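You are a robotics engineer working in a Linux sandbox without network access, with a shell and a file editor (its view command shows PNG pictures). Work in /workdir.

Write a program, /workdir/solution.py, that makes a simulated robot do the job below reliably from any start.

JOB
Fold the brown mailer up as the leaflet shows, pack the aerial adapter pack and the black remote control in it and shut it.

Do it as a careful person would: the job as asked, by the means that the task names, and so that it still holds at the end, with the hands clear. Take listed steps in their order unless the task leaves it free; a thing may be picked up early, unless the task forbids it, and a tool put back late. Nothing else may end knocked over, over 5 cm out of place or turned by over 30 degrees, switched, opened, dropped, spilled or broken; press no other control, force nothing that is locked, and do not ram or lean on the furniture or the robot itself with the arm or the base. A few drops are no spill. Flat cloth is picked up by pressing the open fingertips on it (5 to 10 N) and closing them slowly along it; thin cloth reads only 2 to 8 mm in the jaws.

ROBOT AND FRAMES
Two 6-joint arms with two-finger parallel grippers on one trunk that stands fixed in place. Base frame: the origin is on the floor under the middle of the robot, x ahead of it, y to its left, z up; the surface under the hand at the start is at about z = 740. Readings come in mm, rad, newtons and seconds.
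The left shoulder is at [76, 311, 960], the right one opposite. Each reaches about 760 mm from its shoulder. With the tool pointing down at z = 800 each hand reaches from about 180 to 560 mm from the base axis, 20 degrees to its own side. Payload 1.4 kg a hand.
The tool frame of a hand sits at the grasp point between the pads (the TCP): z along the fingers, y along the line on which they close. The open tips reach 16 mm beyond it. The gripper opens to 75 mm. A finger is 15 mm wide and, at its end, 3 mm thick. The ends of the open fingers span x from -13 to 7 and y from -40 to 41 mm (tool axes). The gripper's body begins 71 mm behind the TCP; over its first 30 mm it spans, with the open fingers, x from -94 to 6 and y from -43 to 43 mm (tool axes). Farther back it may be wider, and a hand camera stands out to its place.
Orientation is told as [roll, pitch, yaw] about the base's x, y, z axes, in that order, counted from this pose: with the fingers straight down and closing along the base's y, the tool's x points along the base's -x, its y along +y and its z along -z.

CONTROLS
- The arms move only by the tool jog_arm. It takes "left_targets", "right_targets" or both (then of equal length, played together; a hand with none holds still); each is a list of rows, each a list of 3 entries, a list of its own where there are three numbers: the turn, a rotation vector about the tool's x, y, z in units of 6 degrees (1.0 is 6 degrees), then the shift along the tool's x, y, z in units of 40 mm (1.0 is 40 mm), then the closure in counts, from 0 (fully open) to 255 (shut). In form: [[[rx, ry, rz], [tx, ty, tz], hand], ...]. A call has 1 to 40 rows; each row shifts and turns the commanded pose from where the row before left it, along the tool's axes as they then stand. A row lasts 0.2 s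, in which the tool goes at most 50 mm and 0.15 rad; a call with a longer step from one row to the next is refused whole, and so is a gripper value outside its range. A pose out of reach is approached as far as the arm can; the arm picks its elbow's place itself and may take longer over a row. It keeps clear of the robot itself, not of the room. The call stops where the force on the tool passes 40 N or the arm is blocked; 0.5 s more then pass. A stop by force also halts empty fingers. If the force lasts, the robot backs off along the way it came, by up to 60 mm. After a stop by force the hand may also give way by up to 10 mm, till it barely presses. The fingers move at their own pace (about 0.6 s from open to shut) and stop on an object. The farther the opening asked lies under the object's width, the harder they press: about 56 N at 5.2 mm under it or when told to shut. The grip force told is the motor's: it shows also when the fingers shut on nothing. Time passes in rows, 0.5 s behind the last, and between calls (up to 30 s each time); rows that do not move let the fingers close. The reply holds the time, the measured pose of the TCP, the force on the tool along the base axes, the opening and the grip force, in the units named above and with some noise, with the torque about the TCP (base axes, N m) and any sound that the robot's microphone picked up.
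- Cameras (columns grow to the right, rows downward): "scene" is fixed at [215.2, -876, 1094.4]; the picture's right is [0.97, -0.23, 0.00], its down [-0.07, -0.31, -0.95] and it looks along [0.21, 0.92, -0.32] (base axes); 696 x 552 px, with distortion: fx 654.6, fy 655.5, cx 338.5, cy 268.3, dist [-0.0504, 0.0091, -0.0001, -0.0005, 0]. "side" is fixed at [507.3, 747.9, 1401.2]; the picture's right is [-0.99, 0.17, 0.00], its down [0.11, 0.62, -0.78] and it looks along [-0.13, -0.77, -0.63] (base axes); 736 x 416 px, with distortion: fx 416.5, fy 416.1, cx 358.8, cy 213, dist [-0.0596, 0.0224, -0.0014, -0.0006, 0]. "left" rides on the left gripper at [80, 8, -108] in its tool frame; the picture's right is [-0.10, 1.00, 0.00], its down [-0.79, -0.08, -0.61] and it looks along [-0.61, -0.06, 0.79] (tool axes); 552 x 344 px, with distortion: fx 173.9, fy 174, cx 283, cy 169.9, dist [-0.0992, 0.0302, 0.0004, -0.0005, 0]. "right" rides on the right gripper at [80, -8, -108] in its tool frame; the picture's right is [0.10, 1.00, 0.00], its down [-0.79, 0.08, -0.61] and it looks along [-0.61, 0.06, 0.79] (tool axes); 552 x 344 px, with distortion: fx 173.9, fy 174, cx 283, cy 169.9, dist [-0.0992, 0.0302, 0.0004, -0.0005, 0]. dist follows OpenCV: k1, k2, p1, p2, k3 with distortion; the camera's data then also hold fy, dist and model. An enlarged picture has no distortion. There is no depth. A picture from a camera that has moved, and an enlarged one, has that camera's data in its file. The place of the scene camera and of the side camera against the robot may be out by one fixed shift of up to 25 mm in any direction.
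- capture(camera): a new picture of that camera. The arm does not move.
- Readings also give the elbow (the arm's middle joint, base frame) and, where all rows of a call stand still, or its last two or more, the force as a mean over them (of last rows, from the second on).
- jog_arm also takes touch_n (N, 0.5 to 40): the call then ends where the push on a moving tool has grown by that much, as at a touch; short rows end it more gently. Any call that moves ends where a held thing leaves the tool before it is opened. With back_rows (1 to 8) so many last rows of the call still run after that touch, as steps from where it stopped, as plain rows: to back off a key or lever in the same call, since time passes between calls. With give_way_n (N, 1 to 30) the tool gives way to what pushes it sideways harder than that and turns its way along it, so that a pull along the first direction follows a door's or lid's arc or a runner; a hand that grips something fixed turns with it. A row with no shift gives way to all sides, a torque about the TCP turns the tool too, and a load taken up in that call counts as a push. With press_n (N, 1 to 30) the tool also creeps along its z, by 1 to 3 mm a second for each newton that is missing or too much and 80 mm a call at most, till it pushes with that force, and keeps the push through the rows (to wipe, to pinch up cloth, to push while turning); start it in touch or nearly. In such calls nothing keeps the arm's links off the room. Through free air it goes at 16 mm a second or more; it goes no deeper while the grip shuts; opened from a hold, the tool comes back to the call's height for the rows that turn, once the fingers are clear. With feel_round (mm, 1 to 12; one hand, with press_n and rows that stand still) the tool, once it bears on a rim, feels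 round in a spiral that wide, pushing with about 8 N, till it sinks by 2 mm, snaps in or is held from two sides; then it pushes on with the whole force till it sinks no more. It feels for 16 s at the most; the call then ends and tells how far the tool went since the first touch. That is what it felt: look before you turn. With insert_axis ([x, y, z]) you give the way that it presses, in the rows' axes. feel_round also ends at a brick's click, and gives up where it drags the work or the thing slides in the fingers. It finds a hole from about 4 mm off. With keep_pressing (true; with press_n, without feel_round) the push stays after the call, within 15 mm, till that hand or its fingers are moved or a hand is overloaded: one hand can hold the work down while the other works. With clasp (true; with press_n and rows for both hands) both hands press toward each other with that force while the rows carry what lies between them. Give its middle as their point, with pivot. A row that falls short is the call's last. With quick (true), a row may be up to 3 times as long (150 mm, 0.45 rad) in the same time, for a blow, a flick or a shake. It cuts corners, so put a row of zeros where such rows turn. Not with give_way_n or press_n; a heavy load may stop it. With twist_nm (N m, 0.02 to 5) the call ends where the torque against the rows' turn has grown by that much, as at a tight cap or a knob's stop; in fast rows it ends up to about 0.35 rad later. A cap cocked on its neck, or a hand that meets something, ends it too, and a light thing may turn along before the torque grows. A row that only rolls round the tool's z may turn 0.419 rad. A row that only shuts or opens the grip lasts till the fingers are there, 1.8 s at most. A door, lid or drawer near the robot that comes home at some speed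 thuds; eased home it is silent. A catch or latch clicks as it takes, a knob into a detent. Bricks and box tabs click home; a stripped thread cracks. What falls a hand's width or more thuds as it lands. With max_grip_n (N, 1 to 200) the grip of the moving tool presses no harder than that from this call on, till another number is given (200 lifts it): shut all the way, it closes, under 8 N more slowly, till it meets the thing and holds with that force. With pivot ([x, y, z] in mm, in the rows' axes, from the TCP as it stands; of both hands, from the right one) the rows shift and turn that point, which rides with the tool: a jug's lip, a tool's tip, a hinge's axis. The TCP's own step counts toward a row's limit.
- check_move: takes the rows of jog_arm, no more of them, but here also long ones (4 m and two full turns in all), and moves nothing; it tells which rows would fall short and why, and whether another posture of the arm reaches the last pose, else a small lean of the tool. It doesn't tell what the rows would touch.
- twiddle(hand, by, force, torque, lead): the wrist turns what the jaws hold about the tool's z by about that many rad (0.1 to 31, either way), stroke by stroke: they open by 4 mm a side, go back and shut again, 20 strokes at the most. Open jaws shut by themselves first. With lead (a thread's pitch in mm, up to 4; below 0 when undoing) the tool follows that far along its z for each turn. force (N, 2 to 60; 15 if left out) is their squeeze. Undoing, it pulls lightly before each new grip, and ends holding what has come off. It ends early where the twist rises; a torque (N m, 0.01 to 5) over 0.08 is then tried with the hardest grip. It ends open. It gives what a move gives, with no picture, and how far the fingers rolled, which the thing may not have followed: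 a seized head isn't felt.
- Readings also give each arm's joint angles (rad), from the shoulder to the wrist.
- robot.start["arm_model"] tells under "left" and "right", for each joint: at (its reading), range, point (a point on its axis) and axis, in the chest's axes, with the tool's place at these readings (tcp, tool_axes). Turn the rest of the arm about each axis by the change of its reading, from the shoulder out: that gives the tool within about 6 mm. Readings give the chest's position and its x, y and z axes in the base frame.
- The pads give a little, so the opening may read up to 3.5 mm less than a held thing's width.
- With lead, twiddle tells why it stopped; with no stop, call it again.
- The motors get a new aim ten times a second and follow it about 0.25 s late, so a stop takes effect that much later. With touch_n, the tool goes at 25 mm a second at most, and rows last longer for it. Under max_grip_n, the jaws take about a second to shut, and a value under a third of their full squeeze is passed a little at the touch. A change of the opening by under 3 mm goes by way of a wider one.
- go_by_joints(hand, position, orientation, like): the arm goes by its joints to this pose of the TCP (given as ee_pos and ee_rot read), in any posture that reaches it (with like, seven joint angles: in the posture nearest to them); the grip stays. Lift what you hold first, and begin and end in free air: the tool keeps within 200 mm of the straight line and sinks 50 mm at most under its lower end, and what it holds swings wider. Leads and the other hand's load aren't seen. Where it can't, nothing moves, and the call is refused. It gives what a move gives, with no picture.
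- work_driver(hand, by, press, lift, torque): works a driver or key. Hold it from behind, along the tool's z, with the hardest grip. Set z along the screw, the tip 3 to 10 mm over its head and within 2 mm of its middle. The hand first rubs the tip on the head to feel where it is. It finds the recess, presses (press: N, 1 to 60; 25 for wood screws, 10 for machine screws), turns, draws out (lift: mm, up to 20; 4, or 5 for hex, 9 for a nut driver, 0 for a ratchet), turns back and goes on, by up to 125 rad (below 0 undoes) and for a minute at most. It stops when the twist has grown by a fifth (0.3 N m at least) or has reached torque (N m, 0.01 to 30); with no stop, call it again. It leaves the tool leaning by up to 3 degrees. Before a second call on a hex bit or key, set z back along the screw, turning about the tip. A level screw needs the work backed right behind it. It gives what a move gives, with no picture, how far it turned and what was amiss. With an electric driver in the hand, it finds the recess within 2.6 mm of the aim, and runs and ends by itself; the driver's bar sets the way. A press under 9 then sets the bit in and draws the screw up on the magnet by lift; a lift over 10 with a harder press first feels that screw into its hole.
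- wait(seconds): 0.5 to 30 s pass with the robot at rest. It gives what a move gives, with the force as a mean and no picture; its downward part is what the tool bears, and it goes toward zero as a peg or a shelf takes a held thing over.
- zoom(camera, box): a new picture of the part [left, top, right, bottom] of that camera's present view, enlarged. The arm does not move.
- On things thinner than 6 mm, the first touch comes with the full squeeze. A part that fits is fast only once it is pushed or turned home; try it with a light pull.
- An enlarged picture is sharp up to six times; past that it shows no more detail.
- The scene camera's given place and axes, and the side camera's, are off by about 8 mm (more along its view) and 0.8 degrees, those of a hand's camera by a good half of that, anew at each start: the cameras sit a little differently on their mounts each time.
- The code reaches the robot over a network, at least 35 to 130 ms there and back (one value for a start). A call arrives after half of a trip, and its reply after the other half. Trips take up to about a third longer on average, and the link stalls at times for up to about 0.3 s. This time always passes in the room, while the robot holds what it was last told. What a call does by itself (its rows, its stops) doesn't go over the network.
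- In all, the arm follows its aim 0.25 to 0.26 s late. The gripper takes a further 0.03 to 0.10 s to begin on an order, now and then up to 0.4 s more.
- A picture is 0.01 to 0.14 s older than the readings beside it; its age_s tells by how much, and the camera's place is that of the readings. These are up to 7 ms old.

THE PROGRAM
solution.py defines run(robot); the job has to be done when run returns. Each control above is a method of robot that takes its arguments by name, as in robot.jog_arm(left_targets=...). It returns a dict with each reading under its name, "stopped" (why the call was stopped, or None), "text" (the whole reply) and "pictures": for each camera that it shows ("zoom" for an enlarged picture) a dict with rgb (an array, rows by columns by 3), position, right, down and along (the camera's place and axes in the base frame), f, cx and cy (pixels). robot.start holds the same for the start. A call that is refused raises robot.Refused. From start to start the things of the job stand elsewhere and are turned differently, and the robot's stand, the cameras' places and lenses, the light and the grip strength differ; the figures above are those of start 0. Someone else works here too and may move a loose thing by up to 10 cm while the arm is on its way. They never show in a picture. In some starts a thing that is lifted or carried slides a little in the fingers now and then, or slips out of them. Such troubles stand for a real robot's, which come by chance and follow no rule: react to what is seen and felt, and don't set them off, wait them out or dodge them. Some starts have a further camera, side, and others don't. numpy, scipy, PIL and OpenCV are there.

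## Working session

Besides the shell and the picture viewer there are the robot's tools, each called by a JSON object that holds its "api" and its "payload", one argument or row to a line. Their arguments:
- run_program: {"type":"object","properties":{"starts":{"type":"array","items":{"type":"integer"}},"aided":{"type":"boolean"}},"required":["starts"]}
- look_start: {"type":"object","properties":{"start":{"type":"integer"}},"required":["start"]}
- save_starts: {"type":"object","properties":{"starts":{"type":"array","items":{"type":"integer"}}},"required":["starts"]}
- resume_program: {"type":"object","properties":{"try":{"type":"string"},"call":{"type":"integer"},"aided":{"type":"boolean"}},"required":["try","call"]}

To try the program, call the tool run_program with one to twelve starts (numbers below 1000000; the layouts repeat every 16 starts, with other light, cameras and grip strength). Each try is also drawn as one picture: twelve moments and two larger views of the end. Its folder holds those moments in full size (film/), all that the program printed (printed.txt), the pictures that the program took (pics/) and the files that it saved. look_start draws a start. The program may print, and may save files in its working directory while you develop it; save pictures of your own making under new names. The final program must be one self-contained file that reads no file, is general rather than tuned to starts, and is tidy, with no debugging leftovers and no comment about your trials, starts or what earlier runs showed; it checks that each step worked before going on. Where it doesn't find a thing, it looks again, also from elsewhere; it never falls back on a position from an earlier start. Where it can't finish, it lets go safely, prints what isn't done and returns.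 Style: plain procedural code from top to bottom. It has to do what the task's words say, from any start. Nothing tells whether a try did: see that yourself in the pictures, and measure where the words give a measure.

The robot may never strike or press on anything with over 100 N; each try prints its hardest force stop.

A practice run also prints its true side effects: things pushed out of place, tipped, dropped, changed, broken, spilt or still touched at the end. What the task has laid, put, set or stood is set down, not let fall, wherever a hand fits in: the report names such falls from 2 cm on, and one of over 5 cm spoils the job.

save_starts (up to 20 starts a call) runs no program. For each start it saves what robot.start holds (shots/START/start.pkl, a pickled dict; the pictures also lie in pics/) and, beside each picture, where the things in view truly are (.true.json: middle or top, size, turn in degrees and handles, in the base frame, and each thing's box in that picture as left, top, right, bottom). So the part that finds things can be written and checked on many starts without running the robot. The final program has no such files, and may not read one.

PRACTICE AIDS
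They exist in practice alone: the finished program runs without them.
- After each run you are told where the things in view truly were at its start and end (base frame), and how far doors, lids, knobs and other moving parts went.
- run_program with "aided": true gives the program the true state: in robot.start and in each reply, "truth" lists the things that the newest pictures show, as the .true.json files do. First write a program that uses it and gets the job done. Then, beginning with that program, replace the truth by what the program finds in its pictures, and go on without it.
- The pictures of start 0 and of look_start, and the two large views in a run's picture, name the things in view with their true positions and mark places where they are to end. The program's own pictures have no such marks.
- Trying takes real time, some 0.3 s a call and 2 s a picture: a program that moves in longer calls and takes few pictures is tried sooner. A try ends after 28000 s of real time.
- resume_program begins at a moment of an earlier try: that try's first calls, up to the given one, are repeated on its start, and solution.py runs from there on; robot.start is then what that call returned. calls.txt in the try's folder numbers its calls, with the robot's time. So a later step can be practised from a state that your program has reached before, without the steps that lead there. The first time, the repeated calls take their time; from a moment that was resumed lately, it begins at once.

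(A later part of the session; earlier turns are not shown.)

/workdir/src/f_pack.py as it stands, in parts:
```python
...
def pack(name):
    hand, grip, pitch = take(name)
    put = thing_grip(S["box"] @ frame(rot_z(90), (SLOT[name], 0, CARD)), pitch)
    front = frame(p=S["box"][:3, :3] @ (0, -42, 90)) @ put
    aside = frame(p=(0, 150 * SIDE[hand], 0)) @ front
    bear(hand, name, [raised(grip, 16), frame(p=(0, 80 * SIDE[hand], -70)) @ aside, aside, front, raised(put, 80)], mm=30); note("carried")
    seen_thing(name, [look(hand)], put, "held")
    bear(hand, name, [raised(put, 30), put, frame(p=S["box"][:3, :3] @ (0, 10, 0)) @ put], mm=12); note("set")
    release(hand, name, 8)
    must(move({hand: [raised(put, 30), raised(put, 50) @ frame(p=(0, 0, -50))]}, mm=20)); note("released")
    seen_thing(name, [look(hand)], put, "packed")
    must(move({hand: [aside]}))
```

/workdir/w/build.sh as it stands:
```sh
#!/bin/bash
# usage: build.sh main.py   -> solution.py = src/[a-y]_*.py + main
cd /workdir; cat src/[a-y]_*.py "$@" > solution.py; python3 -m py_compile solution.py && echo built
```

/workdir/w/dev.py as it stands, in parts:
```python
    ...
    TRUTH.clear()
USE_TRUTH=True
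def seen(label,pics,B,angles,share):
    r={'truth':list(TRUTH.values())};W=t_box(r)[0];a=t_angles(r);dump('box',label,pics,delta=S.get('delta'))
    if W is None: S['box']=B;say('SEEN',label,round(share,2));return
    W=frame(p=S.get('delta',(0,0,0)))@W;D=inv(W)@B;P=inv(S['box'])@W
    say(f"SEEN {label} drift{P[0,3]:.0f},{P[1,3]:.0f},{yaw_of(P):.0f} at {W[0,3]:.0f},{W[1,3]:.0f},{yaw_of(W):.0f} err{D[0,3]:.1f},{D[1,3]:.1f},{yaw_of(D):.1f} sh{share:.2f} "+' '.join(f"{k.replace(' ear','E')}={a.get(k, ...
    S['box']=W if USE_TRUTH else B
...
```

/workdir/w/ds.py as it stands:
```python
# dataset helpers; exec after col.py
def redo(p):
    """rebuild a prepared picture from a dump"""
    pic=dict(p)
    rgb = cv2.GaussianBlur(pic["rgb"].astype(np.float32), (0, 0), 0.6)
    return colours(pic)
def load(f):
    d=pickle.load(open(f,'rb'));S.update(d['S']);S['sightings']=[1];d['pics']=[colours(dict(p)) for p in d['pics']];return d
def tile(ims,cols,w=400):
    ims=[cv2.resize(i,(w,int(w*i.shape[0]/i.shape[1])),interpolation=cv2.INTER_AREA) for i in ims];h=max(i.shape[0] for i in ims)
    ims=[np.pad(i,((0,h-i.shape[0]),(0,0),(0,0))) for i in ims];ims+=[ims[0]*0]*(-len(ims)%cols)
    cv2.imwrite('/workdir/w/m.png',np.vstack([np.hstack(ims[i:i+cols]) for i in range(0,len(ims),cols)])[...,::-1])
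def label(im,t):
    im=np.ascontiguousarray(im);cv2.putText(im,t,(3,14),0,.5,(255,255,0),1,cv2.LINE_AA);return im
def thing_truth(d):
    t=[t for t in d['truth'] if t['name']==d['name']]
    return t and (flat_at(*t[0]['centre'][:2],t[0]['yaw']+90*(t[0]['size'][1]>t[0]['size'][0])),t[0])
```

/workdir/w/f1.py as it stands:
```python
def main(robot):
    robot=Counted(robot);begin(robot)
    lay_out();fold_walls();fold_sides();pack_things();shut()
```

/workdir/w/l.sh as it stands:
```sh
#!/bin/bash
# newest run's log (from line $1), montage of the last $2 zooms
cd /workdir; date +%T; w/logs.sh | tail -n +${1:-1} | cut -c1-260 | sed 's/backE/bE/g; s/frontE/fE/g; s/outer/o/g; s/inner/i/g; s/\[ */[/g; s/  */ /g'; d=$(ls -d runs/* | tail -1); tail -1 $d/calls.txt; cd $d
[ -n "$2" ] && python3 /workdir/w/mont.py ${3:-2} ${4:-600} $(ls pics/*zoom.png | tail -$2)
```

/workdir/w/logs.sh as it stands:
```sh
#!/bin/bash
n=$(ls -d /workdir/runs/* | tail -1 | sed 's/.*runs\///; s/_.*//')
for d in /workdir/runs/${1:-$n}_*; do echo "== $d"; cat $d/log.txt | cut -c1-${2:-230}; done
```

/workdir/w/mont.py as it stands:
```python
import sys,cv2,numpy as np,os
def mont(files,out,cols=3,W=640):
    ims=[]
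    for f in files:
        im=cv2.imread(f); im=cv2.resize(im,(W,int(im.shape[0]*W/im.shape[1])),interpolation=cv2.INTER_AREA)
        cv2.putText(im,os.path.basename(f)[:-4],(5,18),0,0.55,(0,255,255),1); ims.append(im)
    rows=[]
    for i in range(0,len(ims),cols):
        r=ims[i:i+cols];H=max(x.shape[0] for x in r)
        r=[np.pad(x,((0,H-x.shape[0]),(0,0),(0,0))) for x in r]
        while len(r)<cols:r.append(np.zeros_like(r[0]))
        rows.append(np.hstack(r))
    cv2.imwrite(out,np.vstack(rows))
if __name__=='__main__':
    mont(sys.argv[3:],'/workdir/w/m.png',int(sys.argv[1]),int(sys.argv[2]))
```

```bash
cd /workdir; cp -r src src_bak_077; w/l.sh | cut -c1-175
```

```text
03:54:02
== /workdir/runs/077_start16
over t=133 L[-45 -170 61]F[1 -1 1]w0g42 R[0 20 205]F[-1 -1 1]w0g43 off-2,1,-0,z0,t0 back=91 bE+=-39 bE-=-39
tilt t=136 R[-1 150 182]F[0 -2 0]w0g43 off-1,9,-0,z17,t9 back=73 bE+=-34 bE-=-34 lid=-3
held t=146 L[-45 -110 6]F[0 0 -4]w0g42 R[52 21 0]F[1 -1 27]w0g43 off0,2,1,z0,t0 back=85 bE+=-32 front=11
at 62 t=148 L[-47 -84 44]F[-2 -5 -3]w0g42 off-1,4,-0,z0,t0 front=53
at 90 t=150 L[-46 -59 51]F[-3 -5 -3]w0g42 off-1,4,-0,z0,t0 front=81
at 120 t=151 L[-46 -34 46]F[-1 -2 2]w0g42 off-1,4,-0,z0,t0 front=110
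over t=157 L[-41 -16 7]F[-2 -4 27]w0g42 off-1,4,-0,z0,t0 front=160 fE+=-75 fE-=-72
front t=161 L[-44 -134 59]F[1 1 0]w0g42 off-1,4,-0,z0,t0 front=90 fE+=-39 fE-=-38
away t=167 L[-44 -169 68]F[0 0 0]w0g42 R[19 370 204]F[3 0 -1]w0g43 off-1,4,-0,z0,t0 
SEEN front drift-1,4,-0 at 370,64,177 err1.1,0.1,-0.1 sh0.94 bE+=nan(+nan)
MARK front call 73
above t=174 L[1 -57 85]F[2 -1 0]w55g0 off0,0,-0,z0,t0 
pinch t=177 L[1 -57 34]F[1 -1 0]w2g56 off0,0,-0,z1,t0 
carried t=181 L[1 -57 35]F[-1 2 0]w2g56 off-1,1,0,z1,t0 back=82
up t=183 L[0 -59 83]F[0 2 -2]w45g0 off-1,1,0,z0,t0 
rolled t=189 L[-77 -168 104]F[-1 1 -1]w45g0 off-1,1,0,z0,t0 
above t=191 L[1 -57 86]F[0 -1 2]w55g0 off-1,1,0,z0,t0 
pinch t=193 L[1 -57 35]F[0 -1 0]w2g56 off-2,-0,0,z0,t0 
carried t=196 L[1 -57 37]F[2 2 -1]w2g56 off-2,0,-0,z1,t0 
up t=198 L[-1 -58 82]F[0 1 -1]w45g0 off-2,0,-0,z0,t0 
turned t=203 L[-219 -54 123]F[1 1 0]w45g0 off-2,0,-0,z0,t0 
SEEN turned drift-2,0,-0 at 393,3,-90 err-0.8,-1.3,0.1 sh0.96 back=nan(+nan) lid=nan(+nan) front=nan(+nan)
MARK turned call 91
held t=215 L[-58 -62 37]F[1 0 19]w2g56 R[210 1 121]F[0 0 1]w0g43 off0,0,0,z1,t0 
flat t=224 R[51 50 18]F[0 -4 1]w0g43 off-1,1,1,z1,t0 back=77 bE+=172
ear t=226 R[150 -3 47]F[-1 1 -2]w0g43 off-1,1,1,z1,t0 bE+=94
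flat t=234 R[53 -52 27]F[2 3 -1]w0g43 off0,0,0,z1,t0 bE-=-33 fE+=172
ear t=237 R[150 4 50]F[0 -1 -1]w0g43 off0,0,0,z1,t0 fE+=94
let go t=245 L[-195 -58 134]F[2 -2 0]w39g0 R[199 -19 109]F[1 0 0]w0g43 off0,1,0,z1,t0 
SEEN ears drift0,1,0 at 394,3,-90 err-0.2,-2.3,-0.0 sh0.97 back=nan(+nan) lid=nan(+nan) front=nan(+nan)
MARK ears call 108
held t=258 L[-210 0 121]F[0 0 0]w0g43 R[59 -60 36]F[-1 1 18]w2g56 off0,1,1,z1,t0 
flat t=267 L[-54 58 22]F[0 -3 0]w0g43 off0,1,1,z0,t0 back=59 bE-=172
ear t=270 L[-150 -5 47]F[0 3 -1]w0g43 off0,1,1,z1,t0 back=70 bE-=93
flat t=278 L[-53 -53 28]F[0 3 -1]w0g43 off-1,0,2,z1,t0 fE-=172
ear t=281 L[-150 2 51]F[1 0 0]w0g43 off-1,0,2,z1,t0 fE-=94
upright t=287 L[-77 59 34]F[-1 2 0]w0g43 off-1,0,2,z1,t1 back=92
tilted t=293 L[-254 -30 26]F[1 0 1]w0g43 R[62 -56 49]F[0 1 -1]w2g56 off2,1,1,z17,t8 back=91 o+=6
under t=295 L[-186 -31 9]F[-2 1 0]w0g43 off2,1,1,z17,t8 
down t=298 R[61 -61 36]F[0 1 20]w2g56 off3,1,0,z1,t0 i-=6 o+=1 o-=12 top-=7
stands t=302 L[-93 20 79]F[-1 -2 1]w0g43 off5,3,-1,z1,t0 i-=3 o-=87
rolled t=309 L[-79 15 19]F[1 -1 1]w22g0 off6,4,-1,z1,t0 back=89 bE-=89 fE-=90 i-=86 o-=89 top-=81
squeezed t=312 L[-84 17 20]F[-3 -2 1]w9g38 R[57 -53 41]F[0 -1 -1]w2g56 off5,7,-1,z1,t0 i-=109 top-=71
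gripped t=314 off5,7,-1,z1,t0 i-=103 top-=77
palm t=322 [heard: click, click] L[-91 17 2]F[4 -7 32]w9g2 off5,10,-1,z1,t0 i-=89 top-=91
seated t=328 L[-200 -31 120]F[1 -1 0]w29g0 off4,9,0,z1,t0 lid=-0
let go t=333 R[195 -56 134]F[0 2 0]w39g0 off3,8,0,z0,t0 
SEEN side drift3,8,0 at 402,0,-90 err0.3,-1.6,-0.6 sh0.93 back=nan(+nan) lid=nan(+nan) bE-=90(-7) front=nan(+nan) fE-=90(-8)
MARK side call 142
held t=348 L[-58 -62 36]F[2 1 18]w2g56 R[210 1 120]F[0 1 1]w0g38 off0,1,0,z1,t0 
upright t=352 R[76 61 33]F[1 3 0]w0g38 off0,0,0,z1,t1 
tilted t=358 L[-64 -58 48]F[0 1 0]w2g56 R[254 -28 26]F[0 1 0]w0g38 off-5,-1,0,z14,t8 
under t=360 R[185 -29 9]F[1 1 0]w0g37 off-5,-1,1,z14,t8 
down t=363 L[-60 -64 36]F[1 1 19]w2g56 off-4,0,1,z1,t0 i+=6 o+=12 top+=7
stands t=367 R[92 20 79]F[1 0 2]w0g38 off-6,1,1,z1,t0 i+=2 o+=88
rolled t=376 R[80 14 17]F[0 -1 -1]w22g1 off-5,1,1,z1,t0 bE+=89 fE+=90 i+=85 top+=82
squeezed t=379 L[-56 -56 41]F[-1 -1 0]w2g56 R[85 17 18]F[0 -1 0]w9g36 off-5,4,1,z1,t0 i+=111 o+=90 top+=69
gripped t=381 R[85 19 20]F[0 -1 0]w10g6 off-4,4,1,z0,t0 
palm t=389 [heard: click, click] R[92 17 5]F[-3 -5 32]w9g2 off-4,6,1,z1,t0 i+=90 top+=91
seated t=396 R[202 -31 120]F[-1 -2 -1]w29g0 off-4,6,1,z1,t0 
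let go t=400 L[-197 -60 131]F[1 -1 -1]w40g0 off-4,6,1,z0,t0 
SEEN sides drift-4,6,1 at 408,4,-89 err0.4,-2.1,-0.3 sh0.93 back=nan(+nan) lid=nan(+nan) bE-=90(-7) front=nan(+nan) top-=91(+10)
MARK sides call 170
THING aerial [404. -424.] 0.82 (array([-3. , -1.9]), -1)
taken t=414 L[-212 -22 167]F[0 -1 -1]w0g43 R[431 -19 7]F[-1 0 0]w44g27 off0,0,0,z0,t0 
carried t=418 R[31 -6 88]F[2 -2 0]w44g28 off0,0,0,z0,t0 
THING held aerial at 31,-5,1 z91 tilt1
set t=421 R[27 7 10]F[0 -1 0]w44g27 off0,0,0,z0,t0 
released t=424 R[29 -32 98]F[0 1 -1]w53g0 off0,0,0,z0,t0 
THING packed aerial at 28,9,1 z13 tilt0
SEEN packed drift0,0,0 at 408,4,-89 err1.0,-1.8,-0.4 sh0.93 back=nan(+nan) lid=nan(+nan) bE-=90(-6) front=nan(+nan) top+=90(+8)
THING black [401. 424.] 0.95 (array([-2., 1.]), -1)
taken t=439 L[-426 -8 11]F[0 -1 1]w39g28 R[220 -29 169]F[0 -1 0]w0g40 off0,0,0,z0,t0 
carried t=443 L[-37 -10 83]F[-2 0 0]w39g27 off0,0,0,z0,t0 
THING held black at -37,-1,0 z78 tilt1
set t=446 L[-33 4 15]F[-3 -5 7]w39g27 off1,4,0,z0,t0 
released t=449 L[-38 -35 93]F[0 0 0]w48g0 off1,4,0,z0,t0 
THING packed black at -37,12,-4 z12 tilt0
SEEN packed drift1,4,0 at 412,3,-89 err-0.4,-0.6,-0.5 sh0.93 back=nan(+nan) lid=nan(+nan) bE+=90(-6) front=nan(+nan) top-=91(+7) top+=90(+8)
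MARK packed call 198
lid held t=464 L[-60 52 120]F[0 -2 1]w2g56 off-0,-6,0,z1,t0 
wing pinched t=470 R[109 53 124]F[1 0 1]w2g56 off-0,-5,0,z1,t0 
wing turned t=476 L[-61 55 120]F[-1 0 -1]w2g56 R[65 34 126]F[1 -2 1]w2g56 off-2,-2,1,z1,t1 lid=2 wing+=124
wing free t=484 R[152 63 139]F[1 2 0]w70g0 off-2,-1,1,z1,t0 wing+=64
swept t=487 R[47 57 133]F[1 1 0]w70g0 off-2,-1,1,z1,t0 wing+=137
squeezed t=490 R[48 54 133]F[0 0 -1]w6g55 off-2,-2,0,z1,t0 wing+=172
left wing t=494 L[-191 38 149]F[1 -2 1]w70g0 off-3,-2,-1,z1,t0 
wing pinched t=502 L[-111 57 118]F[0 0 0]w2g56 off-2,-2,-1,z1,t0 
wing turned t=508 L[-65 35 120]F[-4 -1 1]w2g56 off-2,1,-1,z1,t0 tuck=-3 wing-=126
wing free t=517 L[-154 59 134]F[0 1 1]w70g0 off-3,2,-2,z1,t0 wing-=65
swept t=520 L[-49 54 128]F[-1 0 0]w70g1 off-2,2,-2,z1,t0 wing-=130
squeezed t=523 L[-50 54 130]F[0 1 0]w7g56 off-2,-2,0,z1,t0 wing-=172
left wing t=526 R[190 42 152]F[-2 -2 0]w70g0 off-0,-2,2,z1,t0 wing+=104
MARK wings call 221
leaned t=530 L[-49 -11 109]F[1 -1 5]w6g56 off4,-26,1,z3,t2 lid=44
above tuck t=538 R[5 -51 186]F[2 -3 -2]w0g43 off3,-24,1,z2,t1 
lid 46 tuck 8 r 34 5.0 t=540 L[-48 -12 106]F[1 -4 1]w6g56 R[9 -73 161]F[0 5 5]w0g43 off2,-24,1,z0,t0 lid=48 tuck=14
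lid 46 tuck 20 r 34 5.5 t=541 R[9 -76 154]F[-1 5 7]w0g43 off2,-23,1,z0,t0 tuck=23
lid 46 tuck 30 r 32 5.5 t=542 R[8 -78 149]F[-1 5 6]w0g42 off2,-23,0,z0,t0 lid=50 tuck=30
lid 46 tuck 39 r 32 5.8 t=543 R[8 -78 143]F[-1 1 7]w0g43 off2,-23,0,z0,t0 tuck=39
lid 46 tuck 52 r 31 6.1 t=544 R[8 -78 136]F[1 -2 7]w0g43 off2,-23,0,z0,t0 tuck=53
lid 46 tuck 65 r 29 6.0 t=546 R[10 -75 130]F[1 0 7]w0g43 off2,-23,0,z0,t0 tuck=65
lid 46 tuck 81 r 28 5.9 t=547 L[-47 -14 104]F[1 -1 1]w7g56 R[11 -70 124]F[2 -3 6]w0g43 off2,-23,0,z1,t0 tuck=79
lid 46 tuck 100 r 42 5.3 t=548 R[14 -69 105]F[0 -1 3]w0g43 off1,-19,2,z0,t0 tuck=98
lid 46 tuck 115 r 42 4.6 t=549 L[-48 -9 105]F[1 2 4]w6g56 R[14 -56 101]F[2 -4 1]w0g43 off1,-17,2,z0,t0 lid=48 tuck=113
lid 53 tuck 119 r 38 5.1 t=551 L[-49 -11 100]F[1 3 4]w6g56 R[12 -52 93]F[1 -3 2]w0g42 off-2,-13,4,z0,t0 lid=54 tuck=115
lid 60 tuck 119 r 37 5.1 t=552 L[-50 -14 94]F[1 2 6]w6g56 R[11 -51 82]F[0 -4 0]w0g42 off-2,-11,4,z1,t0 lid=61
lid 66 tuck 121 r 33 5.1 t=553 L[-51 -16 88]F[2 4 6]w6g56 R[11 -50 76]F[-1 -4 -1]w0g43 off-4,-9,5,z2,t1 lid=67
lid 70 tuck 122 r 30 5.1 t=554 L[-51 -18 84]F[1 3 6]w6g56 R[11 -50 73]F[1 -4 -1]w0g43 off-4,-9,5,z2,t1 lid=72
off tuck t=557 L[-53 -16 80]F[-1 -1 6]w6g56 R[5 -85 115]F[2 -3 -1]w0g43 off-5,-9,5,z0,t0 lid=74 tuck=100
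on top t=560 L[-53 -17 77]F[1 0 4]w6g56 R[11 -37 92]F[0 1 7]w0g43 off-5,-9,5,z0,t0 lid=77
opened t=561 L[-53 -16 79]F[0 -1 6]w11g0 off-5,-9,5,z0,t0 
out t=564 L[-171 -36 120]F[1 -1 -1]w11g0 R[18 -45 77]F[-1 1 2]w0g43 off-23,-15,5,z0,t0 lid=87 tuck=92
pressed 3 t=566 R[21 -50 65]F[-1 0 5]w0g43 off-21,-17,5,z0,t0 lid=94 tuck=85
shut t=568 R[22 -50 150]F[0 1 0]w0g42 off-20,-18,5,z0,t0 wing-=103
SEEN shut drift-20,-18,5 at 432,45,-85 err1.1,-0.9,-0.7 sh0.89 back=nan(+nan) lid=94(-8) bE+=nan(+nan) bE-=90(-9) front=90(-12) fE+=90(+23) fE-=90(-14) top-=90(+16) i-=89(-9) 
MARK end call 248
248 575.0 s zoom
```

View /workdir/runs/077_start16/film.png

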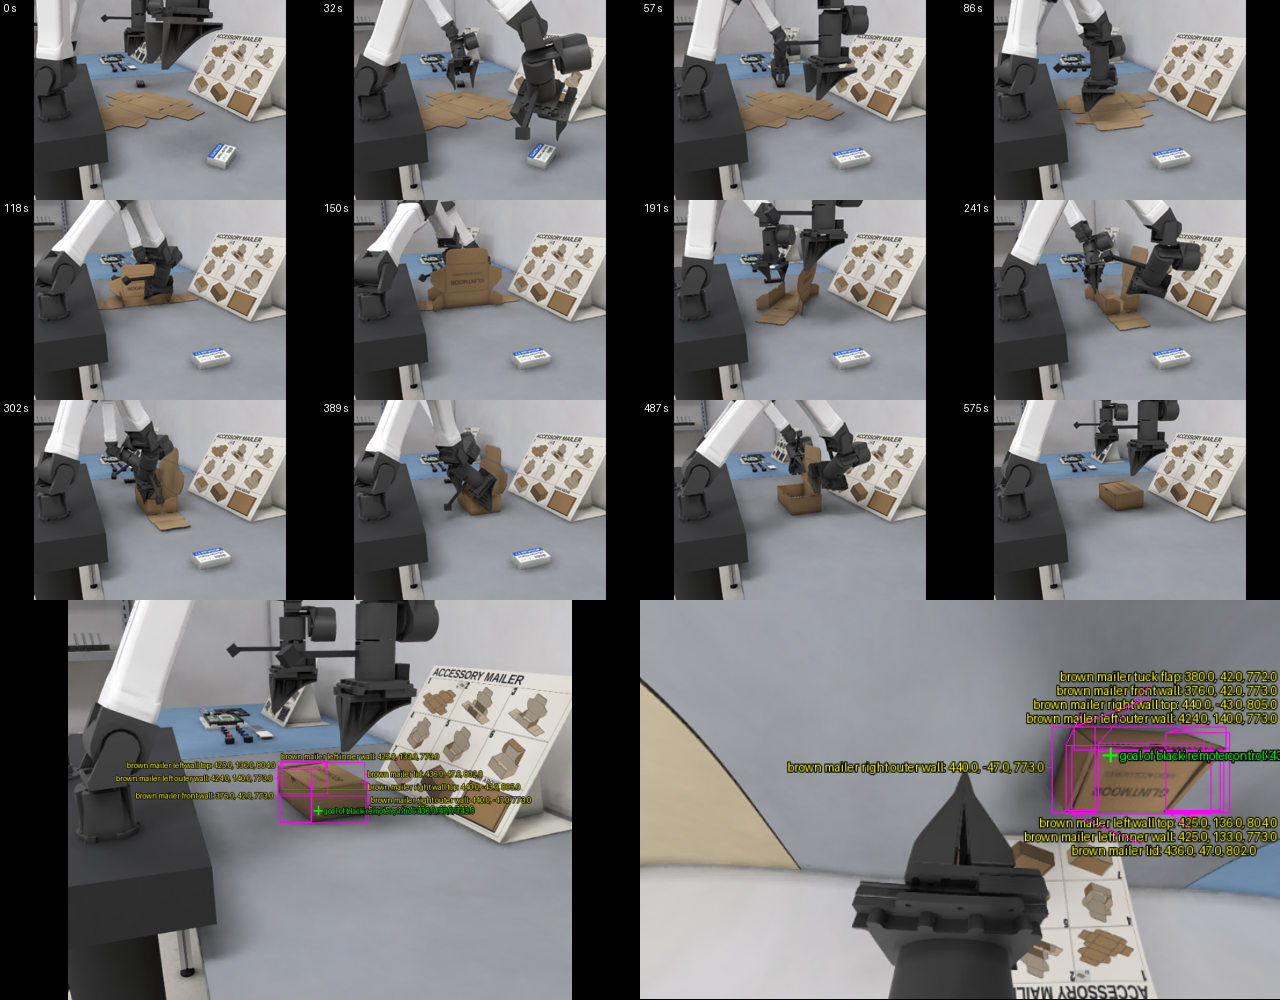

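```bash
cd /workdir && cat > w/v5.py <<'E'
exec(open('/workdir/w/col.py').read());exec(open('/workdir/w/ds.py').read())
ims=[]
for f in sorted(glob.glob('runs/077*/d_thing*held*'))+sorted(glob.glob('runs/077*/d_thing*packed*'))+sorted(glob.glob('runs/077*/d_box*'))[-2:]:
    d=load(f)
    for p in d['pics']: ims.append(label(p['rgb'].copy(),f.split('/')[-1]))
tile(ims,4,400)
E
python3 w/v5.py
```

```text
(no output)
```

View /workdir/w/m.png

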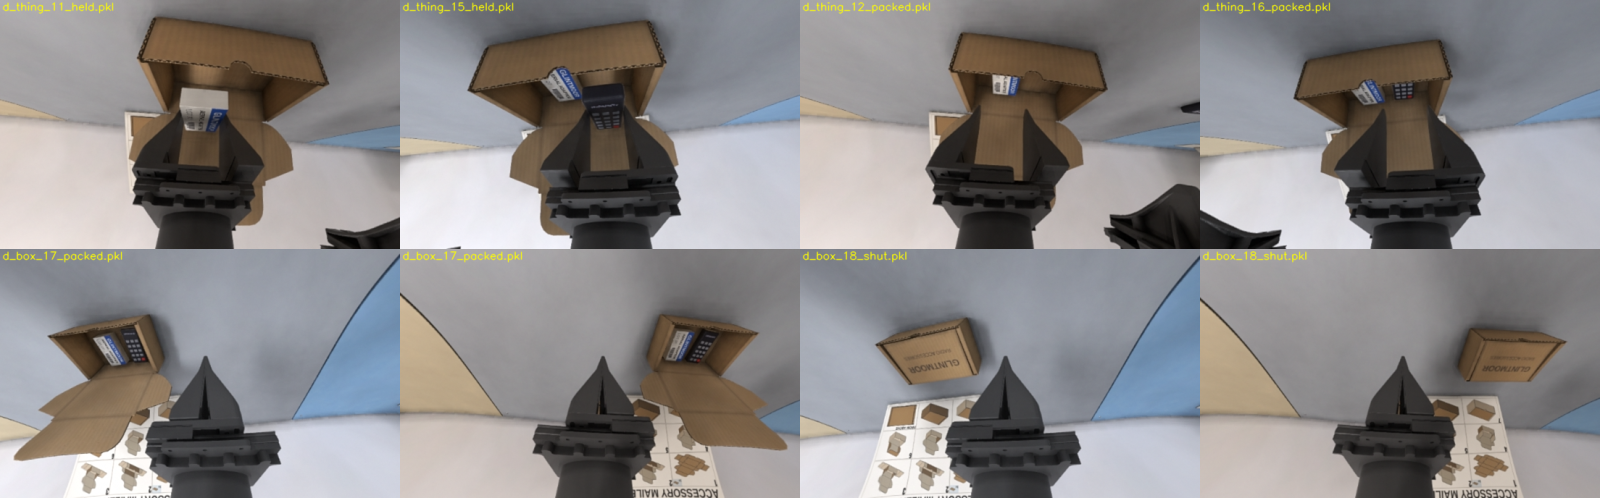

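```bash
cd /workdir && sed -i 's/^USE_TRUTH=True/USE_TRUTH=False/' w/dev.py && sed -i "s/for k,v in angles.items() if not abs(v-a.get(k,np.nan))<6))/for k,v in angles.items() if abs(v-a.get(k,v))>8 or k in('back','front') and k in a))/" w/dev.py && sed -i 's/(0, 10, 0)) @ put\], mm=12/(0, 5, 0)) @ put], mm=12/' src/f_pack.py && w/build.sh w/dev.py w/f1.py
```

```text
built
```

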